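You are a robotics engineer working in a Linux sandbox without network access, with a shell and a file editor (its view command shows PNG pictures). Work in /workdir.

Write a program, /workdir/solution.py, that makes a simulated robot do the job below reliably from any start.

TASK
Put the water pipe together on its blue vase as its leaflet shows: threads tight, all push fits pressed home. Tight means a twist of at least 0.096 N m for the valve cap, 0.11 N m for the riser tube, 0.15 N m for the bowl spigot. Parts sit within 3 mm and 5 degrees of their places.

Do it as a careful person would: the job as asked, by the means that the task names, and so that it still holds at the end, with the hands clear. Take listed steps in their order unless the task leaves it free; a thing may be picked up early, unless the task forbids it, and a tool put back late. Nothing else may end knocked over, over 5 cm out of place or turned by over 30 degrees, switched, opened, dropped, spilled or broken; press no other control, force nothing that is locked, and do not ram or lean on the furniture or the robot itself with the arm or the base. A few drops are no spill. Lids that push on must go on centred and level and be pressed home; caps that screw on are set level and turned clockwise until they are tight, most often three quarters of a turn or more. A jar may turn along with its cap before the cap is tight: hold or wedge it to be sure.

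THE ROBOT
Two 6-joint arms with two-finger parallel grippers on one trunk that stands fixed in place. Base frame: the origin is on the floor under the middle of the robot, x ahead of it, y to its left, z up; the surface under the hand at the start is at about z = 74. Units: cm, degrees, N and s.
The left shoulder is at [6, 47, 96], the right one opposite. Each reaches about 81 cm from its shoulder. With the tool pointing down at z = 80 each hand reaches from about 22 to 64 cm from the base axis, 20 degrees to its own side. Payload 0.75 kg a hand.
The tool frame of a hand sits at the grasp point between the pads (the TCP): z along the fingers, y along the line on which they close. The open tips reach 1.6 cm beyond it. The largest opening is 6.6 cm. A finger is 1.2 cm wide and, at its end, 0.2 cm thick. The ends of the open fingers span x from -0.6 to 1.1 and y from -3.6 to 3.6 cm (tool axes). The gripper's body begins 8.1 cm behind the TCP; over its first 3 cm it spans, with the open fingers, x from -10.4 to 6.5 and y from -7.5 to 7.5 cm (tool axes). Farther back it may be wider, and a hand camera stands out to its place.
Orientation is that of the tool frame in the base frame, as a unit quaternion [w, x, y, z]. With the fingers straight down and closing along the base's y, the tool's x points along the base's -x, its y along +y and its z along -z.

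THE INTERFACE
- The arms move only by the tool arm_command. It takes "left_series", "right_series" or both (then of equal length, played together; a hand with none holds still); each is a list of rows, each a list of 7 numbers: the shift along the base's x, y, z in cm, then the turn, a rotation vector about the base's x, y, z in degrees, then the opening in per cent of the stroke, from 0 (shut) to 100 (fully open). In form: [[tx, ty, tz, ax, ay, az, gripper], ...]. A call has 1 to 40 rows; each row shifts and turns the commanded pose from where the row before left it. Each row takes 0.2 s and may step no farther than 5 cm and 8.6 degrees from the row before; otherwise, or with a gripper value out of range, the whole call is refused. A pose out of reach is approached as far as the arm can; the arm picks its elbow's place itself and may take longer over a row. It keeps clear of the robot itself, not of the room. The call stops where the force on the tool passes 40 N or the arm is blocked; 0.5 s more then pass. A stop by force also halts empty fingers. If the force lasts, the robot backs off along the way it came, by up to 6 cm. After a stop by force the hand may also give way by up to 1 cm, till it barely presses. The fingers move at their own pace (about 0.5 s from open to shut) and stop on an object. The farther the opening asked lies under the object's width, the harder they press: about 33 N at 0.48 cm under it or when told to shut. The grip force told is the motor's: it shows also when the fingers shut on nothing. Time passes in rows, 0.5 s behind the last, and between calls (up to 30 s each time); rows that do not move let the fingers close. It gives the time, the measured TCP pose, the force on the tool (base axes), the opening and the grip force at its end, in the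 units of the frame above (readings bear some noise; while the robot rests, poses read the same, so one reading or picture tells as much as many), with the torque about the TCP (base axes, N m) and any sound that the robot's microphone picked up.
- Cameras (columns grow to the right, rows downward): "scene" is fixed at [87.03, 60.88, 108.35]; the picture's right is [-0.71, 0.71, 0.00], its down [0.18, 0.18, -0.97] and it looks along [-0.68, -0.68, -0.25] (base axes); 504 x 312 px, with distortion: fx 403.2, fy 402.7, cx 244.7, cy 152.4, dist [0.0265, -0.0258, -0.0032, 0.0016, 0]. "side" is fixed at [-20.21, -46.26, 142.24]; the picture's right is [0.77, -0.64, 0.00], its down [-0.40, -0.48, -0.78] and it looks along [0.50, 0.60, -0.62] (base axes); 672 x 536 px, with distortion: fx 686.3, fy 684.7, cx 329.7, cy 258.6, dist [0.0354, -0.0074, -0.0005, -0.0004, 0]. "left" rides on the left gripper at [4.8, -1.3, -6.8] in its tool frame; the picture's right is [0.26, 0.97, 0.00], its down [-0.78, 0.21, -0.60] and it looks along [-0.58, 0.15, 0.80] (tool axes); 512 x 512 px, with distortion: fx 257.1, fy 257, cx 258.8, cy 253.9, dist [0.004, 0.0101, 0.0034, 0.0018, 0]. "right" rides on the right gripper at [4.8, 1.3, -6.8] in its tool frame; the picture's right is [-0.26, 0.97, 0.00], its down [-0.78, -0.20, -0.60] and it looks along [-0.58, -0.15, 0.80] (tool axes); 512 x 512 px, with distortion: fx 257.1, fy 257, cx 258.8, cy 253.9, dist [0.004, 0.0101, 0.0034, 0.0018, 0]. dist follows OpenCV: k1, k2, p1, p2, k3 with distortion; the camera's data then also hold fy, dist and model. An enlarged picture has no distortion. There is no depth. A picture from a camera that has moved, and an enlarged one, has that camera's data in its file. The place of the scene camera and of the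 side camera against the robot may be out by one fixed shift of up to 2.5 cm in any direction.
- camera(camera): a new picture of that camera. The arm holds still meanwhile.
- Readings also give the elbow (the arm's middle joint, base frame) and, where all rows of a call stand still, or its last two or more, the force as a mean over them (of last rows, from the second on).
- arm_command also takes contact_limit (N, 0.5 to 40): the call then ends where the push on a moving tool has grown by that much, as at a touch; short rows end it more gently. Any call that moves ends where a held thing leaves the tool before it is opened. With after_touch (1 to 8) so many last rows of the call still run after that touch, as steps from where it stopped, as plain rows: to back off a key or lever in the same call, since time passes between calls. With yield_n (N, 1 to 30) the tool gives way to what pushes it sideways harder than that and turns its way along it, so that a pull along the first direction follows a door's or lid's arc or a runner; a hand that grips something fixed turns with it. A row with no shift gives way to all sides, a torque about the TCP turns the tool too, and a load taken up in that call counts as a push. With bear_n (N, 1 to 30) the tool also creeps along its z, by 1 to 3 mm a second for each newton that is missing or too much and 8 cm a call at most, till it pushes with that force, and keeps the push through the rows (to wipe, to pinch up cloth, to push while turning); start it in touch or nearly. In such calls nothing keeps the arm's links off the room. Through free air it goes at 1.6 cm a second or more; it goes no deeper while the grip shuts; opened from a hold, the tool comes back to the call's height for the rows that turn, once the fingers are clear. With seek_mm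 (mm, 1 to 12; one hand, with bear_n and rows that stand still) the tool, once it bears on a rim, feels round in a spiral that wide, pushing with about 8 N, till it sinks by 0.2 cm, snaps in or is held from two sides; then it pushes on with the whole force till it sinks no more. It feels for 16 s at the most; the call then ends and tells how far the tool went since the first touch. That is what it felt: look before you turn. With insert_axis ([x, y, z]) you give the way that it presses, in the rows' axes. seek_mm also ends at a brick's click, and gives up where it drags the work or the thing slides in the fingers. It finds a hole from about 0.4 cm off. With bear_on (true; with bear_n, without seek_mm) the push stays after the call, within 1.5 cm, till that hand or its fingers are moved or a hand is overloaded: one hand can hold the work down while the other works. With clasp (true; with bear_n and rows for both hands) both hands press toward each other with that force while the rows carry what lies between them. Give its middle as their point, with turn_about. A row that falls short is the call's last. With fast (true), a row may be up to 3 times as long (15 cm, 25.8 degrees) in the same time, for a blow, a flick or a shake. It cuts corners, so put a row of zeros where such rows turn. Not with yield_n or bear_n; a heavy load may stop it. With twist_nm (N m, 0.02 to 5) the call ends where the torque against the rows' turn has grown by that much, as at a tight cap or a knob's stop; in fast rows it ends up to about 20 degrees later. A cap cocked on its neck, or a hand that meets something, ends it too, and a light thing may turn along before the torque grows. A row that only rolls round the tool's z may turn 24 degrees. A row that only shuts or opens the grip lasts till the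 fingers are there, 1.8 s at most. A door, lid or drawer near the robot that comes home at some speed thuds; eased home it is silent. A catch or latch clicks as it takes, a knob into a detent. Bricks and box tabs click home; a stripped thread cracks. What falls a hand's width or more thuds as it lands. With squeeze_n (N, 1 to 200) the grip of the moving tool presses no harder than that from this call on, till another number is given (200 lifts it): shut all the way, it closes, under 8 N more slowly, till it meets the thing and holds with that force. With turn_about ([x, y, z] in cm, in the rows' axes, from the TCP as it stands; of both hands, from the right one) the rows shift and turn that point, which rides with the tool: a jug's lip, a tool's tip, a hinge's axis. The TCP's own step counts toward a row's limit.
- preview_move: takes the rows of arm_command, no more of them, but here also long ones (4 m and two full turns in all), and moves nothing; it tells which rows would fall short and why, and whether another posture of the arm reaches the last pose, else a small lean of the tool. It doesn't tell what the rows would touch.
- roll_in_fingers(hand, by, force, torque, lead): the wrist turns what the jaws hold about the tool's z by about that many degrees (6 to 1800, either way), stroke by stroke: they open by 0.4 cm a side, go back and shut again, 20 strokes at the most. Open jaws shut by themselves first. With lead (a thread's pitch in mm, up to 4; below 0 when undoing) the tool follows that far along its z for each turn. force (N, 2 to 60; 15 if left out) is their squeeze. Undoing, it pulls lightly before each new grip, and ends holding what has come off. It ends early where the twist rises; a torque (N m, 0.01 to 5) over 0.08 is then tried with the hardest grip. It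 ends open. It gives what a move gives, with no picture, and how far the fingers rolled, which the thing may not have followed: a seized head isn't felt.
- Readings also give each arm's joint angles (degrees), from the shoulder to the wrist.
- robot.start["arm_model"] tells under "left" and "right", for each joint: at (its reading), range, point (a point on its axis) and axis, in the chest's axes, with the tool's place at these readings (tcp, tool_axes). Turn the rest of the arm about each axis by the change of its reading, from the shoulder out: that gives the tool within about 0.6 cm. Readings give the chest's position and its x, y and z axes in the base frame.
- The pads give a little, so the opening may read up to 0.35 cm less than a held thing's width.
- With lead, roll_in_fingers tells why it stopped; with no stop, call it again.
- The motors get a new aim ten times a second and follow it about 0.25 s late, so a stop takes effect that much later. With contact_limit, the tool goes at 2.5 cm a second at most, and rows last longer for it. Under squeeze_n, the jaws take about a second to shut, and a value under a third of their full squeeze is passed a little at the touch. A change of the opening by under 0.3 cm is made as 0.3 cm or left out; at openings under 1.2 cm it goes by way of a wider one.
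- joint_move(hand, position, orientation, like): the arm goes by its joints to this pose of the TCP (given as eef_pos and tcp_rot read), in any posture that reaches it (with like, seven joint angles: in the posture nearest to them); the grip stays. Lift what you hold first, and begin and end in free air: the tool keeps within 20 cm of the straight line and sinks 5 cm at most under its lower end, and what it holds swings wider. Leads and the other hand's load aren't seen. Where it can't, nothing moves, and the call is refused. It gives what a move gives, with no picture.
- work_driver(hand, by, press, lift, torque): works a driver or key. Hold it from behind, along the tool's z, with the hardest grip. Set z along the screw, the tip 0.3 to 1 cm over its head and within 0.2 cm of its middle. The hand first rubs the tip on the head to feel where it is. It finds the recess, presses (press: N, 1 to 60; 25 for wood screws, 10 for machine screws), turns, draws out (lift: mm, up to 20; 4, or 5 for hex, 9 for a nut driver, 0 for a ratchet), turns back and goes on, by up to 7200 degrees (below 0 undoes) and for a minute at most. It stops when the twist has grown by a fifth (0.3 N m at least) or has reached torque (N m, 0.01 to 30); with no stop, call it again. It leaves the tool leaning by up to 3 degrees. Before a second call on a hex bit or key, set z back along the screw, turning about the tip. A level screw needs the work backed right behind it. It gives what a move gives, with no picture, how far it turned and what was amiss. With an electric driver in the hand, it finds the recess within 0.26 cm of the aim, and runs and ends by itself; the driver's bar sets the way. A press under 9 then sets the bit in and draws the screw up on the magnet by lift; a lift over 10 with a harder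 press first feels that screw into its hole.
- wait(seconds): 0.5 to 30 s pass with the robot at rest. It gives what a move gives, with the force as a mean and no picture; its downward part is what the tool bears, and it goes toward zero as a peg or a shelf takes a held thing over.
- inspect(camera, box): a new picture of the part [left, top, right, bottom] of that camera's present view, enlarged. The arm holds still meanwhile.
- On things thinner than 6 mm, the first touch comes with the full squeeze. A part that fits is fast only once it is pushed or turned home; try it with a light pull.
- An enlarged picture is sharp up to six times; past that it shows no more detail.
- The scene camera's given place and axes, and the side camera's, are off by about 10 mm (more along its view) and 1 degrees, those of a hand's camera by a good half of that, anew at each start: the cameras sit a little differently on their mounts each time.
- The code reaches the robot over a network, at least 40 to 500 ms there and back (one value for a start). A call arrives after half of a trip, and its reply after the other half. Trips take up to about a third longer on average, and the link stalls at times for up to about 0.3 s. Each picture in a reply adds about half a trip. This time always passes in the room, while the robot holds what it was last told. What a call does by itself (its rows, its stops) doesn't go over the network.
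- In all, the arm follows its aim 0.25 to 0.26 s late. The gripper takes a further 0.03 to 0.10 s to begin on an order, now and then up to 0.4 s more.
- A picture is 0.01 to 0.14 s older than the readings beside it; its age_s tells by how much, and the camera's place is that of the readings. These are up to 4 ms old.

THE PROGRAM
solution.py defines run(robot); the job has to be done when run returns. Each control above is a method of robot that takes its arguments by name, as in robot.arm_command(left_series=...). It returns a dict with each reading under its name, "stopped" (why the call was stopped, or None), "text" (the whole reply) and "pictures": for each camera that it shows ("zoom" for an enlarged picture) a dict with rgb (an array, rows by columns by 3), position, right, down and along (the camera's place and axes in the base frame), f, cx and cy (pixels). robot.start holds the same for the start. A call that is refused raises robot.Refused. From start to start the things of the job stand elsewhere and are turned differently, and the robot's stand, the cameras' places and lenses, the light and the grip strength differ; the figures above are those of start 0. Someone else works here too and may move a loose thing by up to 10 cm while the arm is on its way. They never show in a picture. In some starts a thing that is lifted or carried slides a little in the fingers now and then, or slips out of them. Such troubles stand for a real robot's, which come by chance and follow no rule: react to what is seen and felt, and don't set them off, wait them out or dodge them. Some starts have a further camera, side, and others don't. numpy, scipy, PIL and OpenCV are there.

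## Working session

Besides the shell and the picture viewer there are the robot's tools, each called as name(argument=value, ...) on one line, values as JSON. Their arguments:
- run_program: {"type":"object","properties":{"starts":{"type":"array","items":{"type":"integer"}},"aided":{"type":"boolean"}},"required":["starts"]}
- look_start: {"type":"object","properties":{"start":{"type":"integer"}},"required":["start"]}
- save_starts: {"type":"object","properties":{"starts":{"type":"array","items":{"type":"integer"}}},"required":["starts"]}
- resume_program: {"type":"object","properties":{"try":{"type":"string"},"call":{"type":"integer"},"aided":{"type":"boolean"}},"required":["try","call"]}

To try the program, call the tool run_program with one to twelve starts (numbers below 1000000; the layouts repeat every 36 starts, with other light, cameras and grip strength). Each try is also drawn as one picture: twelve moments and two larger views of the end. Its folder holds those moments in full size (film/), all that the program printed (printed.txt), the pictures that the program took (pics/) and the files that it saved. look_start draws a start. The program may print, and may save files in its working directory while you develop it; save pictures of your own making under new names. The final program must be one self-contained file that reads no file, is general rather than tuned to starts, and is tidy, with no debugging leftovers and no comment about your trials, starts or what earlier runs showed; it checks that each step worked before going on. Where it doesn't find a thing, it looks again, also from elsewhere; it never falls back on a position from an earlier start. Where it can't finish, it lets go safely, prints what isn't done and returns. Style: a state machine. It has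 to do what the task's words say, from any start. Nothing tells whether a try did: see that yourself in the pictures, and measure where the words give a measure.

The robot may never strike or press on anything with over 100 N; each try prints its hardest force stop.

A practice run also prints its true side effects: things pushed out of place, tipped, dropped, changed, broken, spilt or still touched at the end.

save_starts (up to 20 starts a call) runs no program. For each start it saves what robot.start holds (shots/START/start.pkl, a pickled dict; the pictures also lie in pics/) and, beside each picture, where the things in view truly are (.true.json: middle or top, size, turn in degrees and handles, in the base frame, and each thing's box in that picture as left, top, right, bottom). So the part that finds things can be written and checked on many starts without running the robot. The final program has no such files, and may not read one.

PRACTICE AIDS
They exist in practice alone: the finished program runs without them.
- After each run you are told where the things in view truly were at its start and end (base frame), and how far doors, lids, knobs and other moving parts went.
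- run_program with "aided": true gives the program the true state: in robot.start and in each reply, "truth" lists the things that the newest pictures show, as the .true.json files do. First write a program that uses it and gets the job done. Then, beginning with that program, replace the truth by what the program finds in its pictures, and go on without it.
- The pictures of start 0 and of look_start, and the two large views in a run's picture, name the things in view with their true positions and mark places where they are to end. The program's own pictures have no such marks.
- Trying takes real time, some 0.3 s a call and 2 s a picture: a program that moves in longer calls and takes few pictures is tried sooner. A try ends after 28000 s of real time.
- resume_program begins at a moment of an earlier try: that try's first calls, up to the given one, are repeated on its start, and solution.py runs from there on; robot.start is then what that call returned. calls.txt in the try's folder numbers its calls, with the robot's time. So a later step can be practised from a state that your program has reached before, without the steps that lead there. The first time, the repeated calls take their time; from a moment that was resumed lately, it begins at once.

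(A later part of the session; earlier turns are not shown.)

```bash
cd /workdir/dev; cat src/f_arm.py src/h_plan.py
```

```text
# ---------------------------------------------------------------- moving an arm

class Trouble(Exception):
    """A step did not work out; the message tells what was seen or felt."""


class Arm:
    """Drives one arm to true postures, allowing for the give (degrees per N m) and the drag in its joints."""

    STROKE = 6.6
    GIVE = np.array([0.3, 0.155, 0.17, 0.7, 0.35, 1.0])
    DRAG = np.array([0.27, 0.1, 0.08, 0.1, 0.1, 0.28])
    DRAG_UNDER_LOAD = np.array([0.0, 0.08, 0.08, 0.0, 0.0, 0.0])

    def __init__(self, robot, belief, sounds, hand):
        self.robot, self.sounds, self.hand, self.other = robot, sounds, hand, None
        self.model = Kinematics(robot.start, hand)
        motors = self.read(robot.start)
        self.lens = View.of(robot.start["pictures"][hand])
        self.tool = Tool(belief, self.model, motors, self.model.forward(motors).inv @ self.lens.pose)
        self.sense, self.opening, self.held, self.steadies = np.zeros(6), self.STROKE, None, False
        self.claims, self.failures = [], []
        self.aim = self.lead(motors)

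    @property
    def busy(self):
        return bool(self.held or self.steadies)

    def read(self, reply):
        self.width, self.force = reply[self.hand + "_width"], np.array(reply[self.hand + "_force"])
        self.torque = np.array(reply[self.hand + "_wrist_torque"])
        axes = Rotation.from_quat(np.roll(reply[self.hand + "_tcp_rot"], -1)).as_matrix()
        motors = np.array(reply[self.hand + "_joint angles"])[Kinematics.MOVING]
        return self.model.refined(motors, 0.03, Pose(axes, reply[self.hand + "_eef_pos"]), (0.02, 0.06))

    def listen(self, reply):
        self.sounds.update(re.findall("snap|pop", str(reply.get("heard"))))
        return reply

    def heed(self, reply):
        for arm in (self, self.other):
            arm.tool.follow(arm.read(reply))
        self.listen(reply)
        for arm in (self, self.other):
            if arm.held and f"({arm.hand} hand): the held thing left" in str(reply["stopped"]):
                thing, arm.held = arm.held, None
                thing.put(thing.pose, variances(0.3, 3.0))
                thing.trust = 0.0
                raise Trouble(f"the {thing.name} slipped out of the {arm.hand} hand")
        return reply

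    def picture(self, box=None):
        if box is None:
            view = View.of(self.listen(self.robot.camera(camera=self.hand))["pictures"][self.hand])
        else:
            view = View.of(self.listen(self.robot.inspect(camera=self.hand, box=box))["pictures"]["zoom"])
        self.tool.follow(self.model.refined(self.tool.motors, 0.2, view.pose @ self.tool.mount.inv, (0.01, 0.03)))
        return view

    def box_round(self, point, radius):
        """The square of the camera's picture that shows a ball in the room."""
        uv = self.lens.project(self.tool.camera.pose.inv @ point + radius * np.vstack([np.eye(3), -np.eye(3)]))
        half = int(np.clip(0.55 * np.ptp(uv, axis=0).max(), 43, self.lens.size.min() // 2))
        u, v = np.clip(uv.mean(0), half, self.lens.size - half).astype(int).tolist()
        return [u - half, v - half, u + half, v + half]

    def lag(self, motors, push=0.0):
        """The aim that holds the motors at these angles while the tool pushes down (N), and the drag to either side."""
        borne = (WEIGHTS.get(self.held.name, 0.3) if self.held else 0.0) - push
        load = self.model.weights(motors) - 0.01 * np.degrees(borne * self.model.jacobian(motors)[2])
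        return motors - self.GIVE * load, self.DRAG + self.DRAG_UNDER_LOAD * abs(load)

    def lead(self, motors, push=0.0):
        middle, drag = self.lag(motors, push)
        return middle + self.sense * drag

    def resync(self):
        self.aim = self.lead(self.tool.motors)

    def play(self, aims, pace, **options):
        """Takes the aim through these motor angles, at up to pace cm a row."""
        rows, before = [], self.model.forward(self.aim)
        for aim in aims:
            rates = [self.model.jacobian(q) @ (aim - self.aim) for q in np.linspace(self.aim, aim, 5)]
            count = int(max(max(norm(rate[:3]) / pace, norm(rate[3:]) / min(7.8, 8 * pace)) for rate in rates)) + 1
            for pose in map(self.model.forward, np.linspace(self.aim, aim, count + 1)[1:]):
                rows.append([*difference(pose, before, np.zeros(3)).tolist(), 100 * self.opening / self.STROKE])
                before = pose
            self.aim = aim
        for start in range(0, len(rows), 40):
            reply = self.heed(self.robot.arm_command(**{self.hand + "_series": rows[start:start + 40]}, **options))
            if reply["stopped"]:
                self.resync()
                return reply["stopped"]
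        return None

    def move(self, postures, pace=4.0, free=True, push=0.0, **options):
        """Goes through true postures: in free air, or else with the tool perhaps held up by what it touches."""
        aims, motors = [], self.tool.motors
        middle, drag = self.lag(motors, push)
        self.sense = np.clip((self.aim - middle) / drag, -1, 1)
        for goal in map(self.tool.motors_for, postures):
            sense, most = self.sense, np.minimum(0.8 + 0.3 * abs(goal - motors), 1)
            self.sense = np.clip(sense + (goal - motors) / 0.1, np.minimum(-most, sense), np.maximum(most, sense))
            if abs(sense - self.sense)[:3].max() > 1:
                aims.append(self.lead(motors, push))
            aims.append(self.lead(goal, push))
            motors = goal
        stopped = self.play(aims + aims[-1:], pace, **options)
        if free:
            self.resync()
            if stopped:
                raise Trouble(f"the {self.hand} arm was stopped: {stopped}")
        return stopped

    def glide(self, pose, pace=1.0, free=True):
        """Takes the tool to a pose along a straight line."""
        here = self.tool.pose
        shares = np.linspace(0, 1, int(norm(pose.p - here.p) / 2.5) + 2)[1:]
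        solved = [self.tool.solve(step.R, step.p, self.tool.q) for step in (here.toward(pose, s) for s in shares)]
        if min(room for _, room in solved) < -4:
            raise Trouble(f"a place is beyond the reach of the {self.hand} arm")
        return self.move([q for q, _ in solved], pace, free)

    def reach(self, pose, within, point=PINCH, pace=1.0):
        """Glides to a pose and corrects, until a point of the tool is within so many cm of its place."""
        miss = pose @ point - self.tool.pose @ point
        for attempt in range(6):
            if norm(miss * [1, 1, 0.6]) < within * (1 + attempt / 8):
                break
            askew = norm(rotvec(pose.R @ self.tool.pose.R.T)) > 1.0
            self.glide(pose if askew or norm(miss) > 1.0 else self.tool.pose.shifted(miss), pace)
            before, miss = miss, pose @ point - self.tool.pose @ point
            if attempt and norm(miss) > 0.2 + 1.5 * within and norm(miss - before) < 0.08:
                raise Trouble(f"the {self.hand} hand met something on its way")

    def lean(self, pose, force):
        """Pushes straight down with about this force (N) on what holds the tool up at a pose."""
        here, below = (self.tool.motors_for(self.tool.solve(pose.R, pose.p - depth * EZ, self.tool.q)[0]) for depth in (0, 1))
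        self.sense = np.clip(3 * (below - here), -1, 1) * min(force / 5, 1)
        return self.play([self.lead(here, force)] * 3, 0.5)

    def set_fingers(self, opening):
        self.opening = float(np.clip(opening, 0.0, self.STROKE))
        self.play([self.aim], 1.0)

    def spread(self):
        """Has empty fingers open during the next move, which clears the camera's view."""
        if not self.held:
            self.opening = self.STROKE


# ---------------------------------------------------------------- the leaflet's steps, and ways to hold the parts

class Step:
    """A part's seat on the part under it, how far above the seat the two meet, and how it is made fast.

    A push fit is pressed with the fingertips at this (height, opening); a thread needs this torque (N m).
    """

    def __init__(self, name, onto, seat, entry, offset=0.0, stem=0.0, press=None, torque=None, pinch=None):
        self.name, self.onto, self.entry, self.press, self.torque = name, onto, entry, press, torque
        self.mouth, self.pinch = entry + stem, pinch
        self.seat = Pose(p=(offset, 0, seat))


STEPS = [
    Step("white seal", "vase", 8.9, 1.6, press=(2.5, 4.3)),
    Step("hub", "white seal", -6.0, 1.82, stem=6.68, press=(10.6, 2.4)),
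    Step("ball", "hub", 10.7, 1.22, -PORT),
    Step("black seal", "hub", 11.11, 1.0, PORT, press=(1.8, 1.6)),
    Step("valve cap", "hub", 10.77, 1.15, -PORT, torque=0.096, pinch=(0.6, 2.58)),
    Step("hose spigot", "black seal", 0.5, 1.3, press=(4.1, 0.0)),
    Step("riser", "hub", 10.78, 0.67, torque=0.11, pinch=(0.45, 2.79)),
    Step("collar", "riser", 1.5, 6.9),
    Step("bead", "riser", 4.1, 4.3),
    Step("dish", "riser", 7.1, 1.3),
    Step("bowl spigot", "riser", 7.5, 0.9, torque=0.15, pinch=(0.45, 2.7)),
    Step("orange seal", "bowl spigot", 1.3, 1.5, press=(0.79, 2.6)),
    Step("head", "orange seal", 0.79, 1.21, press=(5.2, 4.75)),
    Step("lid", "head", 4.55, 0.65, press=(3.29, 0.0)),
]
HUB = STEPS[1]
NUT = Step("riser", "hub", 10.78, 0.67, press=(1.5, 1.7))

# Places to pinch: the point (x, z) on the part, its width there, the slope of the wall (degrees), and how far
# a soft part is squashed to hold it. A cone can only be pinched at its foot (z = 0), with the fingertips on the table.
HOLDS = {
    "vase": [(0, 9.4, 5.27)],
    "white seal": [(2.18, 2.15, 0.95), (1.91, 0.4, 0.43), (0, 2.05, 5.3, 0, 0.7)],
    "hub": [(PORT, 11.55, 2.3), (-PORT, 11.5, 1.78), (4.6, 9.7, 2.4), (-4.6, 9.7, 2.4), (0, 9.8, 5.19), (0, 7.55, 3.38)],
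    "ball": [(0, 0.8, 1.2)],
    "black seal": [(0, 1.6, 2.3, 0, 0.16), (0, 0.3, 1.62, 0, 0.16)],
    "valve cap": [(0, 1.4, 2.58), (0, 0.5, 2.58)],
    "hose spigot": [(0, 3.35, 1.34), (0, 1.7, 1.88)],
    "riser": [(0, 3.0, 1.0), (0, 6.0, 1.0), (0, 0.7, 2.79)],
    "collar": [(0, 0, 3.57)],
    "bead": [(0, 1.7, 3.8)],
    "dish": [(5.5, 1.05, 0.25, 33)],
    "bowl spigot": [(0, 2.2, 1.58), (0, 0.7, 2.7)],
    "orange seal": [(0, 1.6, 2.35, 0, 0.2), (0, 0.4, 3.19, 0, 0.2)],
    "head": [(0, 4.55, 5.37), (0, 0.9, 3.57)],
    "lid": [(0, 2.8, 1.77), (0, 0.8, 5.6)],
}
AMPLE, SCANT = 1.5, 0.9
SPINS = [Pose(rot(EZ * spin)) for spin in range(0, 360, 15)]
# The far corners (x, y toward the middle, z) of the boxes that the robot keeps clear round its trunk and a shoulder.
TRUNK = np.array([[17.7, 99.0, 85.3], [15.0, -33.0, 92.0]])
PARK = np.array([10.0, -25.0, 105.0, 0.0, 100.0, 0.0])


class Grip:
    """The tool's pose in a part's frame, the part's width there, and the openings that let it in and hold it."""

    rank, low = 0.0, False

    def __init__(self, pose, width, play, closing=0.0):
        self.pose, self.width, self.opening, self.closing = pose, width, min(width + play, Arm.STROKE), closing

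    @classmethod
    def on(cls, R, play, x, z, width, slope=0, squash=None):
        R = rot(EY * slope) @ R
        grip = cls(Pose(R, [x, 0, z] - R @ PINCH), width, play, width - squash if squash else 0.0)
        if z == 0:
            corner = [PINCH[0] - np.clip(1.4 * R[2, 0], -0.35, 0.35), 0, TIP]
            grip.pose, grip.low = Pose(R, (0.13 + 0.2 * abs(R[2, 0])) * EZ - R @ corner), True
        return grip

    def at(self, pose):
        return Grip(pose @ self.pose, self.width, self.opening - self.width)

    def gap(self, body):
        """The least gap to the part's own points as the hand comes in and the fingers begin to close."""
        stages = [(back, hand_balls(self.opening)) for back in (0, 0.7, 1.5, 3)] + [(0, hand_balls(self.width + 0.7))]
        return min((body.query(backed(self.pose, back) @ balls[:, :3])[0] - balls[:, 3]).min() for back, balls in stages)


@functools.lru_cache(None)
def grips(name, play):
    """The grips on a part, each ranked by its place and by the play that the open fingers leave."""
    body, found = cKDTree(SHAPES[name].surface(0.15)[0]), []
    for rank, hold in enumerate(HOLDS[name]):
        spins = range(0, 360, 30) if name == "hub" else (90, -90) if hold[0] else (0,)
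        for spin, tilt in itertools.product(spins, range(-168, 181, 12)):
            grip = Grip.on(tool_axes(spin, tilt), play, *hold)
            if grip.gap(body) > 0.21:
                grip.rank = rank * (0.3 if name == "hub" else 1.5) + 5 * (AMPLE - play)
                found.append(grip)
    return found


def alike(name, pose):
    """The poses that are the same to a thing as this one."""
    if not SHAPES[name].round:
        return [pose]
    plain = Pose(rot(EZ * heading(pose.axis)) @ rot(EY * angle(pose.axis, EZ)), pose.p)
    if abs(pose.axis[2]) > 0.7:
        return [plain @ spin for spin in SPINS]
    return [plain @ Pose(rot(EZ * (side + spin))) for side in (0, 180) for spin in (-45, -30, -20, -12, -6, 0, 6, 12, 20, 30, 45)]


def backed(tool, distance):
    return tool.shifted(-distance * tool.axis)


# ---------------------------------------------------------------- planning postures and routes

@functools.lru_cache(60)
def hand_balls(width):
    """Balls (x, y, z, radius) that cover the hand at this opening."""
    half = [(x, width / 2 + 0.08 + 0.27 * h, TIP - h, 0.08 + 0.17 * h) for h in (0.1, 0.6, 1.2, 2.0, 3.0, 4.2)
            for x in np.linspace(-0.1 - 0.25 * h, 0.76 + 0.08 * h, 3)]
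    half += [(x, width / 2 + 1.5, z, 1.15) for x in (-1.7, 0, 1.7) for z in (-4.4, -6.2)]
    half += [(x, y, -8.5, 2.0) for x in (-1.1, 1.1) for y in (1.2, 3.7, 6.2)]
    half += [(4.9, 1.1, -7.5, 2.3), (-5.5, 0.5, -12, 3.2), (-8.2, 0.5, -12, 3.2)]
    return np.vstack([half, np.multiply(half, [1, -1, 1, 1]), [(0, 0, z, 4.0) for z in (-12.5, -16, -19.5)]])


def arm_balls(tool, q, balls):
    """The middles and radii of the balls round the hand and the forearm, for a stack of postures."""
    R, tcp, elbow, wrist, _ = tool.model.chain(q)
    forearm = elbow[:, None] + (wrist - elbow)[:, None] * np.linspace(0.2, 0.9, 7)[:, None]
    middles = np.concatenate([balls[:, :3] @ R.transpose(0, 2, 1) + tcp[:, None], forearm], 1)
    return tool.base.local @ middles, np.r_[balls[:, 3], np.full(7, 3.8)]


def cloud(name, pose):
    shape = SHAPES[name]
    return pose @ shape.surface(0.4 if shape.radius < 15 else 1.2)[0]


class Space:
    """The room that an arm has among the things and the furniture."""

    def __init__(self, world, arm, floor, *unless):
        self.world, self.arm, self.tool, self.floor = world, arm, arm.tool, floor
        things = [thing for thing in world.things.values() if thing.known or thing.base.name == "vase" and thing.sightings]
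        points = [cloud(thing.name, thing.pose) for thing in things if thing not in (*unless, arm.held)]
        self.tree = cKDTree(np.vstack([*points, np.zeros((1, 3))]), balanced_tree=False)
        self.clutter = world.chart.away(world.chart.clutter())

    def balls(self):
        """The balls round the hand as it is now, and round what it holds."""
        hand = hand_balls(round(max(self.arm.width, self.arm.opening), 1))
        if not self.arm.held:
            return hand
        load = self.arm.held.local @ self.arm.held.shape.surface(1.0)[0]
        return np.vstack([hand, np.c_[load, np.full(len(load), 0.2)]])

    def gaps(self, q, balls):
        """For each posture, the least gap between the arm and the room."""
        points, radii = arm_balls(self.tool, q, balls)
        z = points[..., 2]
        things = np.minimum(self.tree.query(points, distance_upper_bound=6.5)[0], 6.5)
        as_read = arm_balls(self.tool, q - self.tool.errors[0], balls)[0]
        trunk = norm(np.maximum((self.tool.base.local.inv @ as_read)[:, :, None] * [1, self.tool.model.side, 1] - TRUNK, 0),
                     axis=-1).min(-1)
        clutter = np.hypot(self.world.chart.read(self.clutter, points), np.maximum(z - TABLE - 3, 0))
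        floor = z - self.floor - radii
        return np.min([things - radii, trunk - radii, floor + 0.5, 4 * floor - 0.3, np.maximum(clutter - radii, 0.25)], (0, 2))

    def apart(self, q, balls):
        """For each posture, the least gap to the other arm, where it is and where it is about to be."""
        other = self.arm.other
        theirs, sizes = arm_balls(other.tool, np.array([other.tool.q, *other.claims]), hand_balls(round(other.width)))
        points, radii = arm_balls(self.tool, q, balls)
        distance, nearest = cKDTree(theirs.reshape(-1, 3)).query(points, 3)
        return (distance - sizes[nearest % len(sizes)] - radii[:, None]).min((1, 2))

    def strain(self, q, room):
        """What a posture costs for being near a joint's limit, a straight wrist or a straight arm."""
        cost = 10 / (abs(room) + 1.5) + 4 * np.exp(-(q[:, 4] / 14) ** 2) + (q[:, 3] / 80) ** 2 + (q[:, 5] / 160) ** 4
        straight = 10 * np.exp((math.degrees(self.tool.model.crank) + 10 - q[:, 2]) / 14)
        return np.where(room > 0, cost + straight, np.inf)

    def rate(self, tools, opening, rise):
        """What it costs to work at each of these tool poses, to back away from it and to rise from it."""
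        R, p = np.array([tool.R for tool in tools]), np.array([tool.p for tool in tools])
        there = self.tool.solve(R, p)
        solved = [there] + [self.tool.solve(R, p + shift, there[0]) for shift in (-2 * R[..., 2], -5 * R[..., 2], rise * EZ)]
        cost = np.max([self.strain(q, room) for q, room in solved], 0)
        for failed in self.arm.failures:
            cost += 4 * np.exp(-norm(p - failed.p, axis=1) / 3 - norm(R - failed.R, axis=(1, 2)) ** 2)
        gap = np.full(len(tools), 1.8)
        for q, _ in solved:
            some = np.isfinite(cost) & (gap > 0.08)
            gap[some] = np.minimum(gap[some], self.gaps(q[some], hand_balls(round(opening, 1))))
        return np.where(gap > 0.08, cost + 1.2 / np.maximum(gap, 0.08), np.inf)

    def route(self, goal, margin):
        """Postures that lead to the goal and, away from their ends, keep a margin to everything; or None."""
        start, balls, random = self.tool.q, self.balls(), np.random.default_rng(int(10 * margin))
        nodes = [start, goal]
        for q in (start, goal):
            pose = self.tool.at(q)
            aside = random.uniform([-0.4, -0.4, 1], [0.4, 0.4, 1], (8, 3)) * random.uniform(3, 20, (8, 1))
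            for shift in (4 * EZ, 9 * EZ, 15 * EZ, -6 * pose.axis, -12 * pose.axis, *aside):
                raised, room = self.tool.solve(pose.R, pose.p + shift, q)
                nodes += [raised] * int(room > 0)
        for share, back, bend in random.uniform([-0.2, 5, -10], [1.2, 50, 35], (30, 3)):
            between = start + (goal - start) * np.clip(share + random.normal(0, 0.2, 6), 0, 1)
            nodes.append(np.clip(between + [0, -back, bend, 0, (back - bend) / 2, 0], *(self.tool.model.limits + [6, -6]).T))
        nodes = np.array(nodes)
        ends = np.minimum(self.gaps(nodes[:2], balls), self.apart(nodes[:2], balls) - 1)
        tips = self.tool.model.chain(nodes[:2])[1]

        def clear(a, b):
            q = np.linspace(a, b, int(abs(b - a) @ [1.0, 1.0, 0.8, 0.3, 0.4, 0.2] / (margin + 0.5)) + 3)
            need = (ends - 0.25 + 0.07 * margin * norm(self.tool.model.chain(q)[1][:, None] - tips, axis=-1)).min(1)
            return (np.minimum(self.gaps(q, balls), self.apart(q, balls) - 1) >= np.minimum(need, margin)).all()

        lengths = norm((nodes[:, None] - nodes) * [1, 1, 1, 0.6, 0.6, 0.4], axis=-1) + 6
        tried = set()
        while True:
            before = dijkstra(lengths, indices=0, return_predecessors=True)[1]
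            if before[1] < 0:
                return None
            path = [1]
            while path[0]:
                path.insert(0, before[path[0]])
            for edge in set(zip(path, path[1:])) - tried:
                tried.add(edge)
                lengths[edge] *= clear(*nodes[list(edge)])
            if all(lengths[edge] for edge in zip(path, path[1:])):
                return nodes[path[1:]]

    def viewpoint(self, points, distances, slopes, worth):
        """The posture from which the camera best sees these points; worth(sight, distance) rates a line of sight."""
        target, gaze = points.mean(0), swing([-0.2, 0, 1], EZ)
        lines = list(itertools.product(range(0, 360, 15), slopes))
        R = np.array([tool_axes(azimuth, 90 - slope) for azimuth, slope in lines])
        line, roll, distance = np.array(list(itertools.product(range(len(lines)), range(5), distances))).T
        sight = R[line, :, 2]
        R = R[line] @ turns(2, np.radians(60.0 * (roll - 2))) @ gaze
        eyes = target - sight * distance[:, None]
        q, room = self.tool.solve(R, eyes - R @ self.tool.mount.p)
        cost = 0.5 * self.strain(q, room - 2) + norm(q - self.tool.q, axis=1) / 150 - worth(sight, distance)
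        other, balls = self.arm.other, self.balls()
        screens = [(shape, other.tool.pose) for shape in (HAND, *fingers(round(other.width, 2)))]
        screens += [(thing.shape, thing.pose) for thing in self.world.known()]

        @functools.lru_cache(None)
        def hidden_share(k):
            eye = Pose(p=eyes[line == k][0]).inv
            near = [(shape, eye @ pose) for shape, pose in screens if in_line(
                SHAPES["white seal"], eye @ Pose(p=target), shape, eye @ pose)]
            return hidden(eye @ points, near).mean()

        best = np.inf, None
        for i in np.argsort(cost):
            if cost[i] >= best[0] - 1.0:
                break
            total = cost[i] + 5 * hidden_share(line[i])
            if total < best[0] and self.apart(q[[i]], balls)[0] > 3 and self.gaps(q[[i]], balls)[0] > 2.2:
                best = total, q[i]
        return best[1]

    def ways(self, choice, poses, rise):
        """For each grip of a choice that will do, the best of these poses of a part at which to take it or to let it go."""
        found, up = [], np.array([pose.R[2] for pose in poses])
        for grip in choice:
            lean = up @ grip.pose.R
            askew = abs(lean[:, 1]) - abs(grip.pose.R[2, 1])
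            some = np.flatnonzero((lean[:, 2] < 0.25) & (askew < 0.75))
            if len(some):
                cost = self.rate([poses[i] @ grip.pose for i in some], grip.opening, rise) + grip.rank / 2
                cost += np.degrees(np.arccos(np.minimum(-lean[some, 2], 1))) / 30 + 5 * abs(askew[some])
                found.append(Way(cost.min(), self.arm, grip, poses[some[cost.argmin()]]))
        return sorted((way for way in found if way.cost < np.inf), key=first)


Way = collections.namedtuple("Way", "cost arm grip pose")


class Errand:
    """An arm takes a part at one pose and brings it to another, where the other arm's errand may begin."""

    def __init__(self, thing, pick, put, onward=None):
        self.thing, self.arm, self.grip, self.start, self.goal = thing, pick.arm, pick.grip, pick.pose, put.pose
        self.onward, self.cost = onward, pick.cost + put.cost + (onward.cost + 2 if onward else 0)


def hands_gap(one, other):
    """The room between two hands as they come to these grips and close, less an allowance that grows toward the wrists."""
    balls = [np.vstack([hand_balls(grip.width), hand_balls(grip.opening), hand_balls(grip.opening) - [0, 0, 2, 0]])
             for grip in (one, other)]
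    sizes = [each[:, 3] + 0.08 * (TIP - each[:, 2]) for each in balls]
    return (cdist(one.pose @ balls[0][:, :3], other.pose @ balls[1][:, :3]) - sizes[0][:, None] - sizes[1]).min()


@functools.lru_cache(4000)
def spin_between(name, giver, taker):
    """The turn of a part about its axis that leaves most room between two hands with these grips, or None."""
    gap, spin = max(((hands_gap(giver, taker.at(spin)), spin) for spin in SPINS[::3 if SHAPES[name].round else 24]), key=first)
    return spin if gap > 0.25 else None


def meeting(thing, spaces, pick, put):
    """The errand in which one hand passes a part to the other in free air, or None."""
    spin = spin_between(thing.name, pick.grip, put.grip)
    if spin is None:
        return None
    tools = {pick.arm: pick.grip.pose, put.arm: spin @ put.grip.pose}
    facing = swing(tools[pick.arm].axis - tools[put.arm].axis, put.arm.model.shoulder - pick.arm.model.shoulder)
    R = np.array([rot([pitch, 0, yaw]) @ rot(EY * roll) @ facing
                  for pitch, yaw, roll in itertools.product((-20, 0, 20), (-25, 0, 25), range(0, 360, 20))])
    spots = np.array(list(itertools.product((27, 35, 43), (-20, -10, 0, 10, 20), (TABLE + 12, TABLE + 20))), float)
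    R, spots = np.tile(R, (len(spots), 1, 1)), np.repeat(spots, len(R), 0)
    p, cost, postures = spots - R @ thing.pivot, (spots[:, 2] - TABLE) / 12, {}
    for arm, tool in tools.items():
        postures[arm], room = arm.tool.solve(R @ tool.R, p + R @ tool.p)
        cost = cost + spaces[arm].strain(postures[arm], room - 6)
    for i in np.argsort(cost)[:min(60, (cost < 12).sum())]:
        poses = Pose(R[i], p[i]), Pose(R[i], p[i]) @ spin
        if spaces[pick.arm].tree.query(cloud(thing.name, poses[0]), distance_upper_bound=3)[0].min() > 3:
            give, take = (Way(spaces[way.arm].rate([pose @ way.grip.pose], way.grip.opening, 0)[0] / 2, way.arm, way.grip, pose)
                          for way, pose in zip((pick, put), poses))
            if give.cost + take.cost < cost[i] / 2 + 1.5:
                return Errand(thing, pick, give, Errand(thing, take, put))
    return None
```

```bash
cd /workdir/dev; cat src/i_look.py src/j_errands.py; cat exp/trace.py
```

```text
# ---------------------------------------------------------------- getting about and looking round

COLOURED = ("blue", "clay", "green", "orange", "wood", "brass", "red")
GREY = ("white", "black", "steel")
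WORK_MIDDLE = np.array([40.0, 0.0, TABLE])
BOXES = ([128, 0, 384, 256], [0, 0, 256, 256], [256, 0, 512, 256])
POINTERS = ("hub", "black seal", "valve cap")


def verdict(checks):
    """True if any of these checks saw its thing, else False if any missed it in plain view, else None."""
    return max((bool(check) for check in checks if check is not None), default=None)


class Crew:
    """The two arms, which keep out of each other's way and lend each other their eyes."""

    def __init__(self, robot):
        self.world = World(robot)
        self.arms, self.things, self.chart = self.world.arms, self.world.things, self.world.chart
        self.floor, self.todo = TABLE + 15, list(STEPS)

    @property
    def newest(self):
        """The part that is being fitted; those fitted before it move only with the vase."""
        return self.things[self.todo[0].name] if self.todo else None

    def seat(self, step):
        return self.things[step.onto].pose @ step.seat

    def space(self, arm, *unless):
        return Space(self.world, arm, self.floor, *unless)

    def travel(self, arm, goal):
        """Takes an arm to a posture round all that is known to be in the way."""
        for attempt, margin in enumerate((2.0, 1.8, 1.2, 0.7)):
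            route = self.space(arm).route(goal, margin)
            if route is not None:
                arm.move(route, 3.0 if arm.held else 4.0)
                if abs(arm.tool.q - goal).max() < 6:
                    return
            elif attempt == 0 and goal is not PARK and not arm.other.busy:
                self.park(arm.other)
        raise Trouble(f"the {arm.hand} arm found no clear way")

    def park(self, arm):
        arm.claims = arm.other.claims = []
        self.travel(arm, PARK)

    def approach(self, arm, pose, *later):
        """Takes the tool to a pose, with the other arm clear of that and of the poses that are to follow."""
        near = arm.tool.solve(later[-1].R, later[-1].p)[0]
        postures = np.array([arm.tool.solve(each.R, each.p, near)[0] for each in (pose, *later)])
        space, arm.other.claims = self.space(arm), []
        if not arm.other.busy and space.apart(postures, space.balls()).min() < 2.5:
            self.park(arm.other)
        self.travel(arm, postures[0])
        arm.claims = list(postures)

    def calibrate(self, arm):
        """Learns where the hand's camera sits, from pictures of the fingers at two openings."""
        for opening in (3.0, Arm.STROKE):
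            arm.set_fingers(opening)
            shot = Shot(self.world, arm, [120, 120, 400, 400])
            fit = shot.match(arm.tool, fingers(round(arm.width, 2))[0])
            if fit.score > 0.3:
                shot.absorb(arm.tool, fit)

    def hope(self, wanted, near):
        """Rates the chart's squares as places of missing things: near a point, or among the other parts."""
        leads = [thing.middle for thing in self.world.known() if thing.name not in FIXTURES and thing.trust > SURE]
        middle = np.mean([*leads, WORK_MIDDLE], 0) if near is None else near
        hope = np.exp(-norm((self.chart.spots - middle)[..., :2] / ([28, 40] if near is None else 14), axis=-1) ** (
            2 if near is None else 1))
        hope *= np.clip(self.chart.away(self.chart.clutter()) / 8, 0.05, 1)
        if self.things["leaflet"].known:
            behind = self.things["leaflet"].pose.inv @ self.chart.spots
            hope *= (behind[..., 0] < -8) | (abs(behind[..., 1]) > 21)
        for thing in map(self.things.get, wanted):
            if 0 < thing.trust <= SURE:
                hope += 6 * (norm((self.chart.spots - thing.middle)[..., :2], axis=-1) < 6)
        return hope

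    def search(self, wanted, views, near=None):
        """Looks over the table, from one place after another, until the wanted things are found."""
        self.chart.searched[:] = 0
        sights = [EZ]
        for count in range(views):
            if all(self.things[name].trust > SURE for name in wanted):
                break
            promise = ndimage.gaussian_filter(self.hope(wanted, near) * 0.4 ** self.chart.searched, 7, mode="constant")
            spot = self.chart.spots[np.unravel_index(promise.argmax(), promise.shape)]
            self.chart.searched += norm(self.chart.spots - spot, axis=-1) < 9
            arm = min(self.arms, key=lambda arm: norm(spot - arm.model.shoulder))
            ring = spot + np.array([4 * level(azimuth) + EZ for azimuth in range(0, 360, 45)])
            if norm((arm.other.tool.pose.p - spot)[:2]) < 32:
                self.park(arm.other)
            arm.spread()
            arm.other.claims = []
            q = self.space(arm).viewpoint(ring, (30, 34, 40), (50, 62, 74, 86), lambda sight, distance: (
                -3 * sight[:, 2] - distance / 10 - (sight @ np.transpose(sights)).max(1) ** 9))
            if q is not None:
                self.travel(arm, q)
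                sights.append(unit(spot - arm.tool.camera.pose.p))
                self.sweep(arm, near is not None or count > 7)

    def sweep(self, arm, fallen):
        self.world.relax()
        shots = [Shot(self.world, arm, box) for box in BOXES]
        for shot in shots:
            self.world.review(shot)
            self.world.scan(shot, COLOURED, fallen)
        if self.floor > TABLE:
            self.world.seek_leaflet(arm)
        for shot in shots:
            self.world.scan(shot, GREY, fallen)
        for shot in shots:
            self.chart.add(shot)

    def pipe(self):
        """The vase and the parts that are fast on it, those that show most clearly first."""
        parts = [thing for thing in self.world.known() if thing.base.name == "vase" and thing is not self.newest]
        return sorted(parts, key=lambda part: (PAINT[part.name] == "steel", -part.shape.radius))

    def look(self, arm, thing, margin=1.0):
        """Checks a thing in a close picture."""
        shot = Shot(self.world, arm, arm.box_round(thing.middle, thing.shape.radius + margin))
        return self.world.check(shot, thing, thing if thing is self.newest else thing.base)

    def look_at_pipe(self, arm, point=None, radius=None):
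        """Checks the pipe and then the newest part, in a picture of one place or of it all; gives both verdicts."""
        vase = self.things["vase"]
        if point is None:
            top = self.seat(self.todo[0]) @ self.newest.pivot
            point, radius = (vase.middle + top) / 2, max(norm(vase.middle - top) / 2 + 3, 8)
        shot = Shot(self.world, arm, arm.box_round(point, radius))
        fits = {part.name: self.world.check(shot, part, None if part.name in ("hose spigot", "riser", "dish") else vase, 0.45)
                for part in self.pipe() if part.name == self.todo[0].onto or part.name != "ball" and shot.shows(part.middle)}
        seen = verdict(fits.values()) if verdict(map(fits.get, POINTERS)) is not False else False
        return seen, self.world.check(shot, self.newest, self.newest)

    def make_sure(self, arm, thing, insist=True):
        """Checks that a thing is where it is believed to be, if need be through the other hand's camera."""
        seen = self.look(arm, thing)
        if not seen and (insist or seen is False):
            if not arm.other.busy:
                self.watch(arm.other, thing, arm.tool)
            if not self.look(arm.other, thing):
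                lost = thing if thing is self.newest else thing.base
                lost.trust = SURE if lost.parent or lost.name == "vase" else 0.0
                raise Trouble(f"the {thing.name} was not seen where it should be")

    def find_again(self, thing):
        """Looks for a thing near its place in a hand or on the pipe, and then over the table."""
        placed = thing.parent or thing.name == "vase"
        if not ((placed or thing.middle[2] > TABLE + 7) and self.find_near(thing)):
            thing.trust *= not placed
            self.search([thing.name], 10, thing.middle)
            if not thing.known or thing.name == "vase" and not self.find_near(thing):
                thing.trust = min(thing.trust, SURE)
                raise Trouble(f"the {thing.name} was not found")
        thing.trust = max(thing.trust, SURE + 0.01)
        self.world.settle(self.things["vase"])
        for arm in self.arms:
            if arm.held and arm.held.parent is not arm.tool:
                arm.held = None

    def find_near(self, thing):
        """Looks from one side after another, ever more widely, round the place where a thing is believed to be."""
        arm = min((arm for arm in self.arms if not arm.held), key=lambda arm: norm(thing.middle - arm.model.shoulder))
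        headed, sights = thing.name == "vase" and HUB not in self.todo, []
        for share in (1, 3, 7) if thing.name == "vase" else (1, 2, 3):
            thing.jostle(share)
            sights.append(self.watch(arm, thing, arm.tool, thing.middle + 8 * headed * EZ, sights))
            fit = self.look(arm, thing, 1 + share)
            if fit and fit.score > 0.5 and (not headed or self.find_heading(arm)):
                return True
        return False

    def find_heading(self, arm):
        """Tries every turn of the pipe against a picture of the hub; tells whether one of them holds."""
        vase, parts = self.things["vase"], [part for part in self.pipe() if part.name in POINTERS]
        shot = Shot(self.world, arm, arm.box_round(self.things["hub"].pose @ (11 * EZ), 7))
        inward, blockers = shot.camera.pose.inv, shot.blockers(*(part.shape for part in parts), SHAPES["hose spigot"])

        def agreement(turn):
            poses = [inward @ part.pose.turned(rot(EZ * turn), vase.pose.p) for part in parts]
            return sum(search(shot.view, part.shape, pose, 0.4, blockers)[0][0] for part, pose in zip(parts, poses))

        for turn in [0] + sorted(range(0, 360, 10), key=agreement, reverse=True)[:3]:
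            vase.local = vase.local.turned(rot(EZ * turn), vase.pose.p)
            vase.jostle()
            if any([self.world.check(shot, part, least=0.5) for part in parts]):
                return True
            vase.local = vase.local.turned(rot(-EZ * turn), vase.pose.p)
        return False

    def face_leaflet(self):
        """Looks at the leaflet from far enough off to see both of its ends."""
        leaflet = self.things["leaflet"]
        spot = leaflet.middle if leaflet.known else WORK_MIDDLE + [30, 0, 12]
        arm = min(self.arms, key=lambda arm: norm(spot - arm.model.shoulder))
        self.park(arm.other)
        q = self.space(arm).viewpoint(spot[None] - 2 * EX, (42, 48, 54), (15, 25, 35), lambda sight, distance: (
            5 * sight[:, 0] + distance / 10))
        if q is not None:
            self.travel(arm, q)
            leaflet.trust /= 2
            self.world.seek_leaflet(arm)

    def watch(self, arm, thing, reference, point=None, shunned=()):
        """Takes an arm to where its camera tells most about how a thing lies against another; gives its line of sight."""
        point, radius = thing.middle if point is None else point, min(thing.shape.radius, 2.0)
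        doubt = self.world.doubt_between(thing, reference, point)[:3, :3] + 0.02 ** 2 * np.eye(3)

        def worth(sight, distance):
            along = sight[:, :, None] * sight[:, None]
            gain = (along / 0.012 ** 2 + (np.eye(3) - along) / 0.0015 ** 2) / distance[:, None, None] ** 2
            left = np.trace(np.linalg.inv(np.linalg.inv(doubt) + gain), axis1=1, axis2=2)
            return -np.log(left) - distance / 12 - sum(4 * np.exp(6 * (sight @ old - 1)) for old in shunned)

        ring = point + np.array([radius * level(azimuth) + z * EZ for azimuth in range(0, 360, 45) for z in (-0.7, 0.7)])
        arm.spread()
        arm.claims = []
        views = ((26, 32), (30, 45)) if thing.name == "vase" else ((15, 19, 24, 31), (12, 24, 38))
        q = self.space(arm).viewpoint(ring, *views, worth)
        if q is None:
            raise Trouble(f"the {arm.hand} camera found no place from which to see the {thing.name}")
        self.travel(arm, q)
        return unit(point - arm.tool.camera.pose.p)


# ---------------------------------------------------------------- choosing places and errands

def footprint(thing):
    return norm((thing.pose @ thing.shape.corners - thing.middle)[:, :2], axis=1).max()


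def lift(thing):
    """How far a part has to rise before it is free; a raised one may stand in or round something."""
    raised = thing.middle[2] > TABLE + 5 and thing.name != "vase"
    return max([4.5] + [step.mouth + 2 for step in STEPS if raised and step.name == thing.name])


class Planner(Crew):
    def loose(self):
        return [thing for thing in self.world.known() if not thing.parent and thing.name not in FIXTURES + ("vase",)]

    def distances(self, things):
        """For each square of the chart, the level distance to the nearest of these things."""
        points = np.vstack([cloud(thing.name, thing.pose) for thing in things] + [np.zeros((1, 3))])
        return cKDTree(np.unique(points[:, :2].round(1), axis=0)).query(self.chart.spots[..., :2])[0]

    def free_table(self):
        """For each square, how far the table round it is known to be free of all but the kit's own parts."""
        fixtures = self.distances([thing for thing in self.world.known() if thing.name in FIXTURES])
        return np.minimum(np.minimum(fixtures, self.chart.away(self.chart.clutter()) + 1), self.inside + 3)

    def fence(self):
        """Notes the area within which the parts lay; things are only ever put down there."""
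        points = np.vstack([cloud(thing.name, thing.pose) for thing in self.loose() + [self.things["vase"]]])
        sides = ConvexHull(points[:, :2]).equations
        self.inside = -(self.chart.spots[..., :2] @ sides[:, :2].T + sides[:, 2]).max(-1)

    def spans(self, spots):
        """The level distances of spots from the nearer shoulder and from the farther one."""
        return np.sort([norm((spots - arm.model.shoulder)[..., :2], axis=-1) for arm in self.arms], 0)

    def awkwardness(self, spots):
        """How badly the pipe would stand at these spots for one arm to work from above while the other watches."""
        near, far = self.spans(spots)
        return 3 * np.maximum(near - 49.5, 0) + np.maximum(38 - near, 0) + 0.4 * np.maximum(far - 68, 0) + np.maximum(
            28 - spots[..., 0], 0)

    def best_site(self):
        vase = self.things["vase"]
        cost = self.awkwardness(self.chart.spots) + 0.05 * norm(self.chart.spots - vase.pose.p, axis=-1)
        cost += 10 * np.maximum(7.5 - self.free_table(), 0)
        for name, room in (("rack", 9), ("leaflet", 10)):
            cost += np.maximum(room - self.distances([self.things[name]] * self.things[name].known), 0)
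        for thing in self.loose():
            distance = self.distances([thing])
            cost += (2.5 + 3 * (thing.name in ("hub", "dish"))) * (distance < 7.0) + 0.7 * (distance < 9)
        return self.chart.spots[np.unravel_index(cost.argmin(), cost.shape)]

    def holder(self, thing):
        return next((arm for arm in self.arms if arm.held is thing), None)

    def picks(self, thing, *unless):
        """The ways to take a part from where it is, or else the way in which it is held."""
        arm = self.holder(thing)
        if arm:
            return [Way(0.0, arm, Grip(thing.local.inv, arm.width, 1.1), thing.pose)]
        spaces, found = [self.space(arm, thing, *unless) for arm in self.arms], []
        for play in (AMPLE, SCANT):
            if sum(way.cost < 10 for way in found) < 3:
                found += [way for space in spaces for way in space.ways(
                    grips(thing.name, play), alike(thing.name, thing.pose), lift(thing))]
        return found

    def errand_to(self, thing, picks, goals, rise):
        """The best errand that brings a part to one of some poses, from which it can rise so far, or None."""
        spaces = {arm: self.space(arm, thing) for arm in self.arms}
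        errands = []
        for arm in self.arms:
            own = {pick.grip: pick for pick in picks if pick.arm is arm}
            errands += [Errand(thing, own[put.grip], put) for put in spaces[arm].ways(own, goals, rise)]
        best = min(errands, key=price, default=None)
        if not picks or thing.name == "vase" or best and best.cost < min(map(price, picks)) + 9:
            return best
        puts = [put for arm in {pick.arm.other for pick in picks} for put in spaces[arm].ways(grips(thing.name, AMPLE), goals, rise)]
        pairs = sorted(((pick.cost + put.cost, pick, put) for pick in picks for put in puts if pick.arm is not put.arm), key=first)
        relays = (meeting(thing, spaces, pick, put) for cost, pick, put in pairs[:400] if not best or cost + 5 < best.cost)
        return min([*errands, *itertools.islice(filter(None, relays), 3)], key=price, default=None)

    def fitting(self, step):
        thing = self.things[step.name]
        return self.errand_to(thing, self.picks(thing), [self.seat(step) @ spin for spin in SPINS], step.mouth + 2)

    def clearing(self, thing, *shunned):
        """The errand that takes a part to a free place away from some spots, or None."""
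        picks, rest = self.picks(thing), resting(thing.name, thing.pose)
        others = self.distances([other for other in self.loose() + [self.things["vase"]] if other is not thing])
        room = np.min([others, self.free_table(), *(norm(self.chart.spots - spot, axis=-1) - 8.5 for spot in shunned)], 0)
        cost = 12 / np.clip(room - footprint(thing), 0.01, 4.0) + (np.maximum(self.spans(self.chart.spots)[0] - 50, 0) / 4) ** 2
        cost += norm(self.chart.spots - thing.middle, axis=-1) / 15
        for _ in range(8):
            spot = self.chart.spots[np.unravel_index(cost.argmin(), cost.shape)]
            if cost.min() > 40:
                break
            cost[norm(self.chart.spots - spot, axis=-1) < 4] = np.inf
            moved = rest.shifted((spot - rest @ thing.pivot) * [1, 1, 0])
            errand = self.errand_to(thing, picks, [moved.turned(spin.R, spot) for spin in SPINS], 4.0)
            if errand:
                return errand
        return None

    def easing(self, thing):
        """The errand that brings a part to a handier place, or else takes away a neighbour that hems it in."""
        errand = self.clearing(thing, thing.middle)
        near = sorted(self.loose(), key=lambda other: norm(other.middle - thing.middle) - other.shape.radius)
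        for other in [other for other in near if other is not thing][:3]:
            if not errand and not self.holder(thing) and self.picks(thing, other):
                errand = self.clearing(other, thing.middle)
        return errand

    def over(self, step, z, opening, *unless):
        """For each arm, the tool's poses straight over a seat, in clockwise order, and what each of them costs."""
        ways = [spin @ Pose(tool_axes(0), [PINCH[0], 0, z + TIP]) for spin in SPINS]
        for arm in self.arms:
            tools = [self.seat(step) @ way for way in ways]
            order = np.argsort([arm.model.side * arm.tool.solve(tool.R, tool.p)[0][5] for tool in tools])
            space = self.space(arm, self.things[step.name], *unless)
            yield arm, [ways[i] for i in order], space.rate([tools[i].shifted(0.3 * EZ) for i in order], opening, 4.0)

    def skew(self):
        """How far the pipe has to turn clockwise for its hose port to face the farther arm, which is to hold it there."""
        hub = self.things["hub"]
        return wrap(heading(hub.pose.R[:, 0]) - heading(max((arm.model.shoulder - hub.middle for arm in self.arms), key=norm)))

    def turning(self, step):
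        """The best way for one hand to turn a part while the other holds the hub, as (cost, arc, hold)."""
        hub, (z, width), found = self.things["hub"], step.pinch, [(np.inf, None, None)]
        uncapped = [grip for grip in grips("hub", AMPLE) if grip.width > 2]
        for arm, ways, costs in self.over(step, z, width + SCANT):
            sweep = [Grip(self.seat(step) @ way, width, SCANT) for way in ways]
            for hold in self.space(arm.other, hub).ways(uncapped, [hub.pose], 0.0) if costs.min() < np.inf else ():
                free = [cost < costs.min() + 4 and hands_gap(hold.grip.at(hub.pose), grip) > 0.25 for cost, grip in zip(costs, sweep)]
                found += [(costs[run].mean() + hold.cost / 2 + 40 / (len(ways[run]) - 1), ways[run], hold)
                          for run, in ndimage.find_objects(ndimage.label(free)[0]) if len(ways[run]) > 2]
        return min(found, key=first)


# ---- development tracing (not part of the final program)
import pickle, time, os, sys, traceback
cv2.setNumThreads(1)
np.set_printoptions(precision=2,suppress=True,linewidth=220)
NAME={'water pipe vase':'vase','large white seal':'white seal','water pipe hub':'hub','valve ball':'ball','small black seal':'black seal','valve cap':'valve cap','hose spigot':'hose spigot','riser tube':'riser','brass collar':'collar','green stem bead':'bead','coal dish':'dish','bowl spigot':'bowl spigot','orange bowl seal':'orange seal','clay pipe head':'head','coal lid':'lid'}
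J=[None]
class T: pipe=[]; f=None; n=0; t=0; truth={}; fresh={}; pics=0; last=None
def log(*a):
    if T.f is None: T.f=open('log.txt','w')
    print(T.n,*[round(float(x),2) if isinstance(x,(float,np.floating)) else x for x in a],file=T.f,flush=True)
USUAL=('eef_pos','tcp_rot','force','torque','width','angles','elbow','chest','time','text','pictures','truth','stopped','joints allow')
class Spy:
    def __init__(s,robot): s.robot=robot; s.start=robot.start; s.Refused=robot.Refused
    def __getattr__(s,name):
        def call(**k):
            r=getattr(s.robot,name)(**k); T.n+=1; T.t=r.get('time',T.t)
            if r.get('truth'): T.fresh={NAME[t['name']]:t for t in r['truth'] if t['name'] in NAME}; T.truth.update(T.fresh)
            if name not in('camera','inspect'):
                T.last=r; h=k.get('hand') or ('left' if 'left_series' in k else 'right')
                log('   .',name[:4],h[0],len(k.get(h+'_series',[])),{a:b for a,b in k.items() if 'series' not in a and a!='hand'} or '',np.array(r[h+'_eef_pos']),'F',np.array(r[h+'_force']),'Mz',r[h+'_wrist_torque'][2],'w',r[h+'_width'],r[h+'_grip_force'],r['stopped'] or '',{a:b for a,b in r.items() if not any(u in a for u in USUAL)} or '')
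            return r
        return call
def overlay(fit,text,size=300):
    view,shape,pose=fit.view,fit.shape,fit.pose
    uv=view.project(pose@shape.corners); lo,hi=np.maximum(uv.min(0),0),np.minimum(uv.max(0),view.size); s=max((hi-lo).max()*1.3,20); c=(lo+hi)/2; k=size/s
    M=np.array([[k,0,size/2-k*c[0]],[0,k,size/2-k*c[1]]]); im=cv2.warpAffine(view.rgb,M,(size,size),flags=cv2.INTER_CUBIC)
    if hasattr(fit,'agreement') and len(fit.agreement)==len(fit.outline.uv):
        for (u,v),a in zip(fit.outline.uv*k+M[:,2],fit.agreement): cv2.circle(im,(int(u*16),int(v*16)),10,(0,255,0) if a>.35 else (255,0,0),-1,cv2.LINE_AA,4)
    im=np.ascontiguousarray(im[::-1,::-1,::-1]); cv2.putText(im,text,(3,14),0,.45,(0,255,255),1)
    T.pics+=1; cv2.imwrite(f'fit_{T.n:04d}_{T.pics:04d}_{text.split(":")[0].replace(" ","_")}.jpg',im)
def after(cls,name):
    def wrap_(hook):
        old=getattr(cls,name)
        def new(*a,**k): r=old(*a,**k); hook(r,*a,**k); return r
        new.__name__=name; setattr(cls,name,new)
    return wrap_
def told(th):
    t=T.fresh.get(th.name)
    return f"{th.middle} t{angle(th.pose.axis,EZ):.1f}"+(f" loc {th.local.p}" if th.parent else '')+(f" TRUE {t['centre']} t{t['tilt']} y{t['yaw']:.0f}" if t else '')
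@after(Shot,'match')
def _(fit,shot,frame,shape,*a):
    if not a: T.fit=fit
@after(World,'check')
def _(r,world,shot,th,*a):
    f=r or T.fit
    if f is not T.fit: log('  MOVED',th.name,T.fit.score)
    if r is None and f.share<.15: return
    if th.base.name=='vase' and th is not J[0].newest and r is not False and sys._getframe(2).f_code.co_name in('<listcomp>','look_at_pipe'):
        T.pipe.append(f"{th.name[:3]}{'' if r else '?'}{int(f.score*100)}"+(f"!{f.surprise:.0f}" if getattr(f,'surprise',0)>8 else '')); return
    if T.pipe:
        h=world.things['hub']; h=h if h.parent and h is not J[0].newest else world.things['vase']; t=T.fresh.get(h.name) or T.fresh.get('vase')
        log('  pipe',*T.pipe,h.middle[:2],f"{heading(h.pose.R[:,0]):.0f}",*((t['centre'],t['yaw'],f"t{t['tilt']}") if t else ())); T.pipe=[]
    if not QUIET[0] or r is False: 
        log('  check',shot.arm.hand[0],th.name,'ok' if r else r,f.score,f.share,round(getattr(f,'surprise',-1)),told(th)); overlay(f,f'{th.name}: {T.n} {f.score:.2f} {"ok" if r else r}')
QUIET=[0]
_review=World.review
def review(w,s): QUIET[0]=1; _review(w,s); QUIET[0]=0
World.review=review
@after(World,'admit')
def _(r,world,shot,th,fit): log('  FOUND',shot.arm.hand[0],th.name,fit.score,'weak',fit.weakest(),told(th)); overlay(fit,f'found {th.name}: {T.n} {fit.score:.2f}')
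@after(Shot,'sheet')
def _(r,shot): log('  sheet',r[0],r[1].p,heading(r[1].R[:,0]))
class Saver(pickle.Pickler):
    def persistent_id(s,o):
        if isinstance(o,Spy): return ('robot',0)
        if isinstance(o,type) and globals().get(o.__name__) is o: return ('cls',o.__name__)
        if isinstance(o,Shape): return ('shape',[k for k in SHAPES if SHAPES[k] is o][0])
        if isinstance(o,Step): return ('step',STEPS.index(o))
def save(job,state):
    with open(f'ck_{T.n:04d}_{state}.pkl','wb') as f: Saver(f).dump((job,state,T.n))
def load(path,robot):
    class L(pickle.Unpickler):
        def persistent_load(s,i): return {'robot':lambda k:robot,'cls':globals().get,'shape':SHAPES.get,'step':STEPS.__getitem__}[i[0]](i[1])
    job,state,T.n=L(open(path,'rb')).load()
    if not hasattr(job.world,'sounds'):
        done=[s for s in STEPS if s not in job.todo]; job.presses=0; job.target=None; job.worker=job.arms[0]
        job.world.sounds=job.arms[0].sounds=job.arms[1].sounds=collections.Counter(snap=sum(bool(s.press) for s in done))
        for s in done: job.attach(s,0,.015,.25)
        if done: job.things['vase'].jostle(.5)
    return job,state
@after(Arm,'glide')
def _(r,arm,pose,*a,**k):
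  if T.f is not sys.stdout: T.f.seek(T.f.tell()-1); print(' miss',(10*(arm.tool.pose@PINCH-pose@PINCH)).round(1),file=T.f)
def traced(job,state,stop=None):
    J[0]=job
    while state:
        log('STATE',state.__name__,job.todo[0].name if job.todo else '',f'{T.t:.0f}s cpu {time.process_time():.0f}'); save(job,state.__name__)
        if stop and stop(job,state.__name__): return
        try: state=job.attempt(state)
        except Exception: log(traceback.format_exc()); return
        e=job.errand
        if state and state.__name__ in('take','offer','fit','set_down') and e and e.cost<np.inf: log('ERRAND',e.arm.hand,e.thing.name,e.cost,'fit' if job.arrive.__name__=='fit' and not e.onward else e.goal.p,(e.grip.pose@PINCH)[::2],'tilts',angle((e.start@e.grip.pose).axis,-EZ),angle((e.goal@e.grip.pose).axis,-EZ))
def begin(robot,ck=None,stop=None):
    robot=Spy(robot)
    if ck: job,state=load('/workdir/runs/'+ck,robot); job.robot=robot
    else:
        job,state=Job(robot),'survey'
        for a in job.arms: a.lens.rgb=None
    return job,getattr(job,state)
_play=Arm.play
def play(arm,aims,pace,**k):
    a,m,t=arm.aim.copy(),arm.tool.motors.copy(),T.t; r=_play(arm,aims,pace,**k)
    with open('moves.pk','ab') as f: pickle.dump((T.n,arm.hand,t,T.t,a,np.array(aims),m,arm.tool.motors.copy(),arm.sense.copy(),arm.lag(m),arm.lag(arm.tool.motors),sys._getframe(1).f_code.co_name,sys._getframe(1).f_locals.get('free')),f)
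    return r
Arm.play=play
Arm.steadies=False; Arm.failures=[]; Job.tries=0
import builtins
def print(*a,**k):
    if 'file' not in k and T.f is not sys.stdout: log('PRINT',*a)
    else: builtins.print(*a,**k)
```

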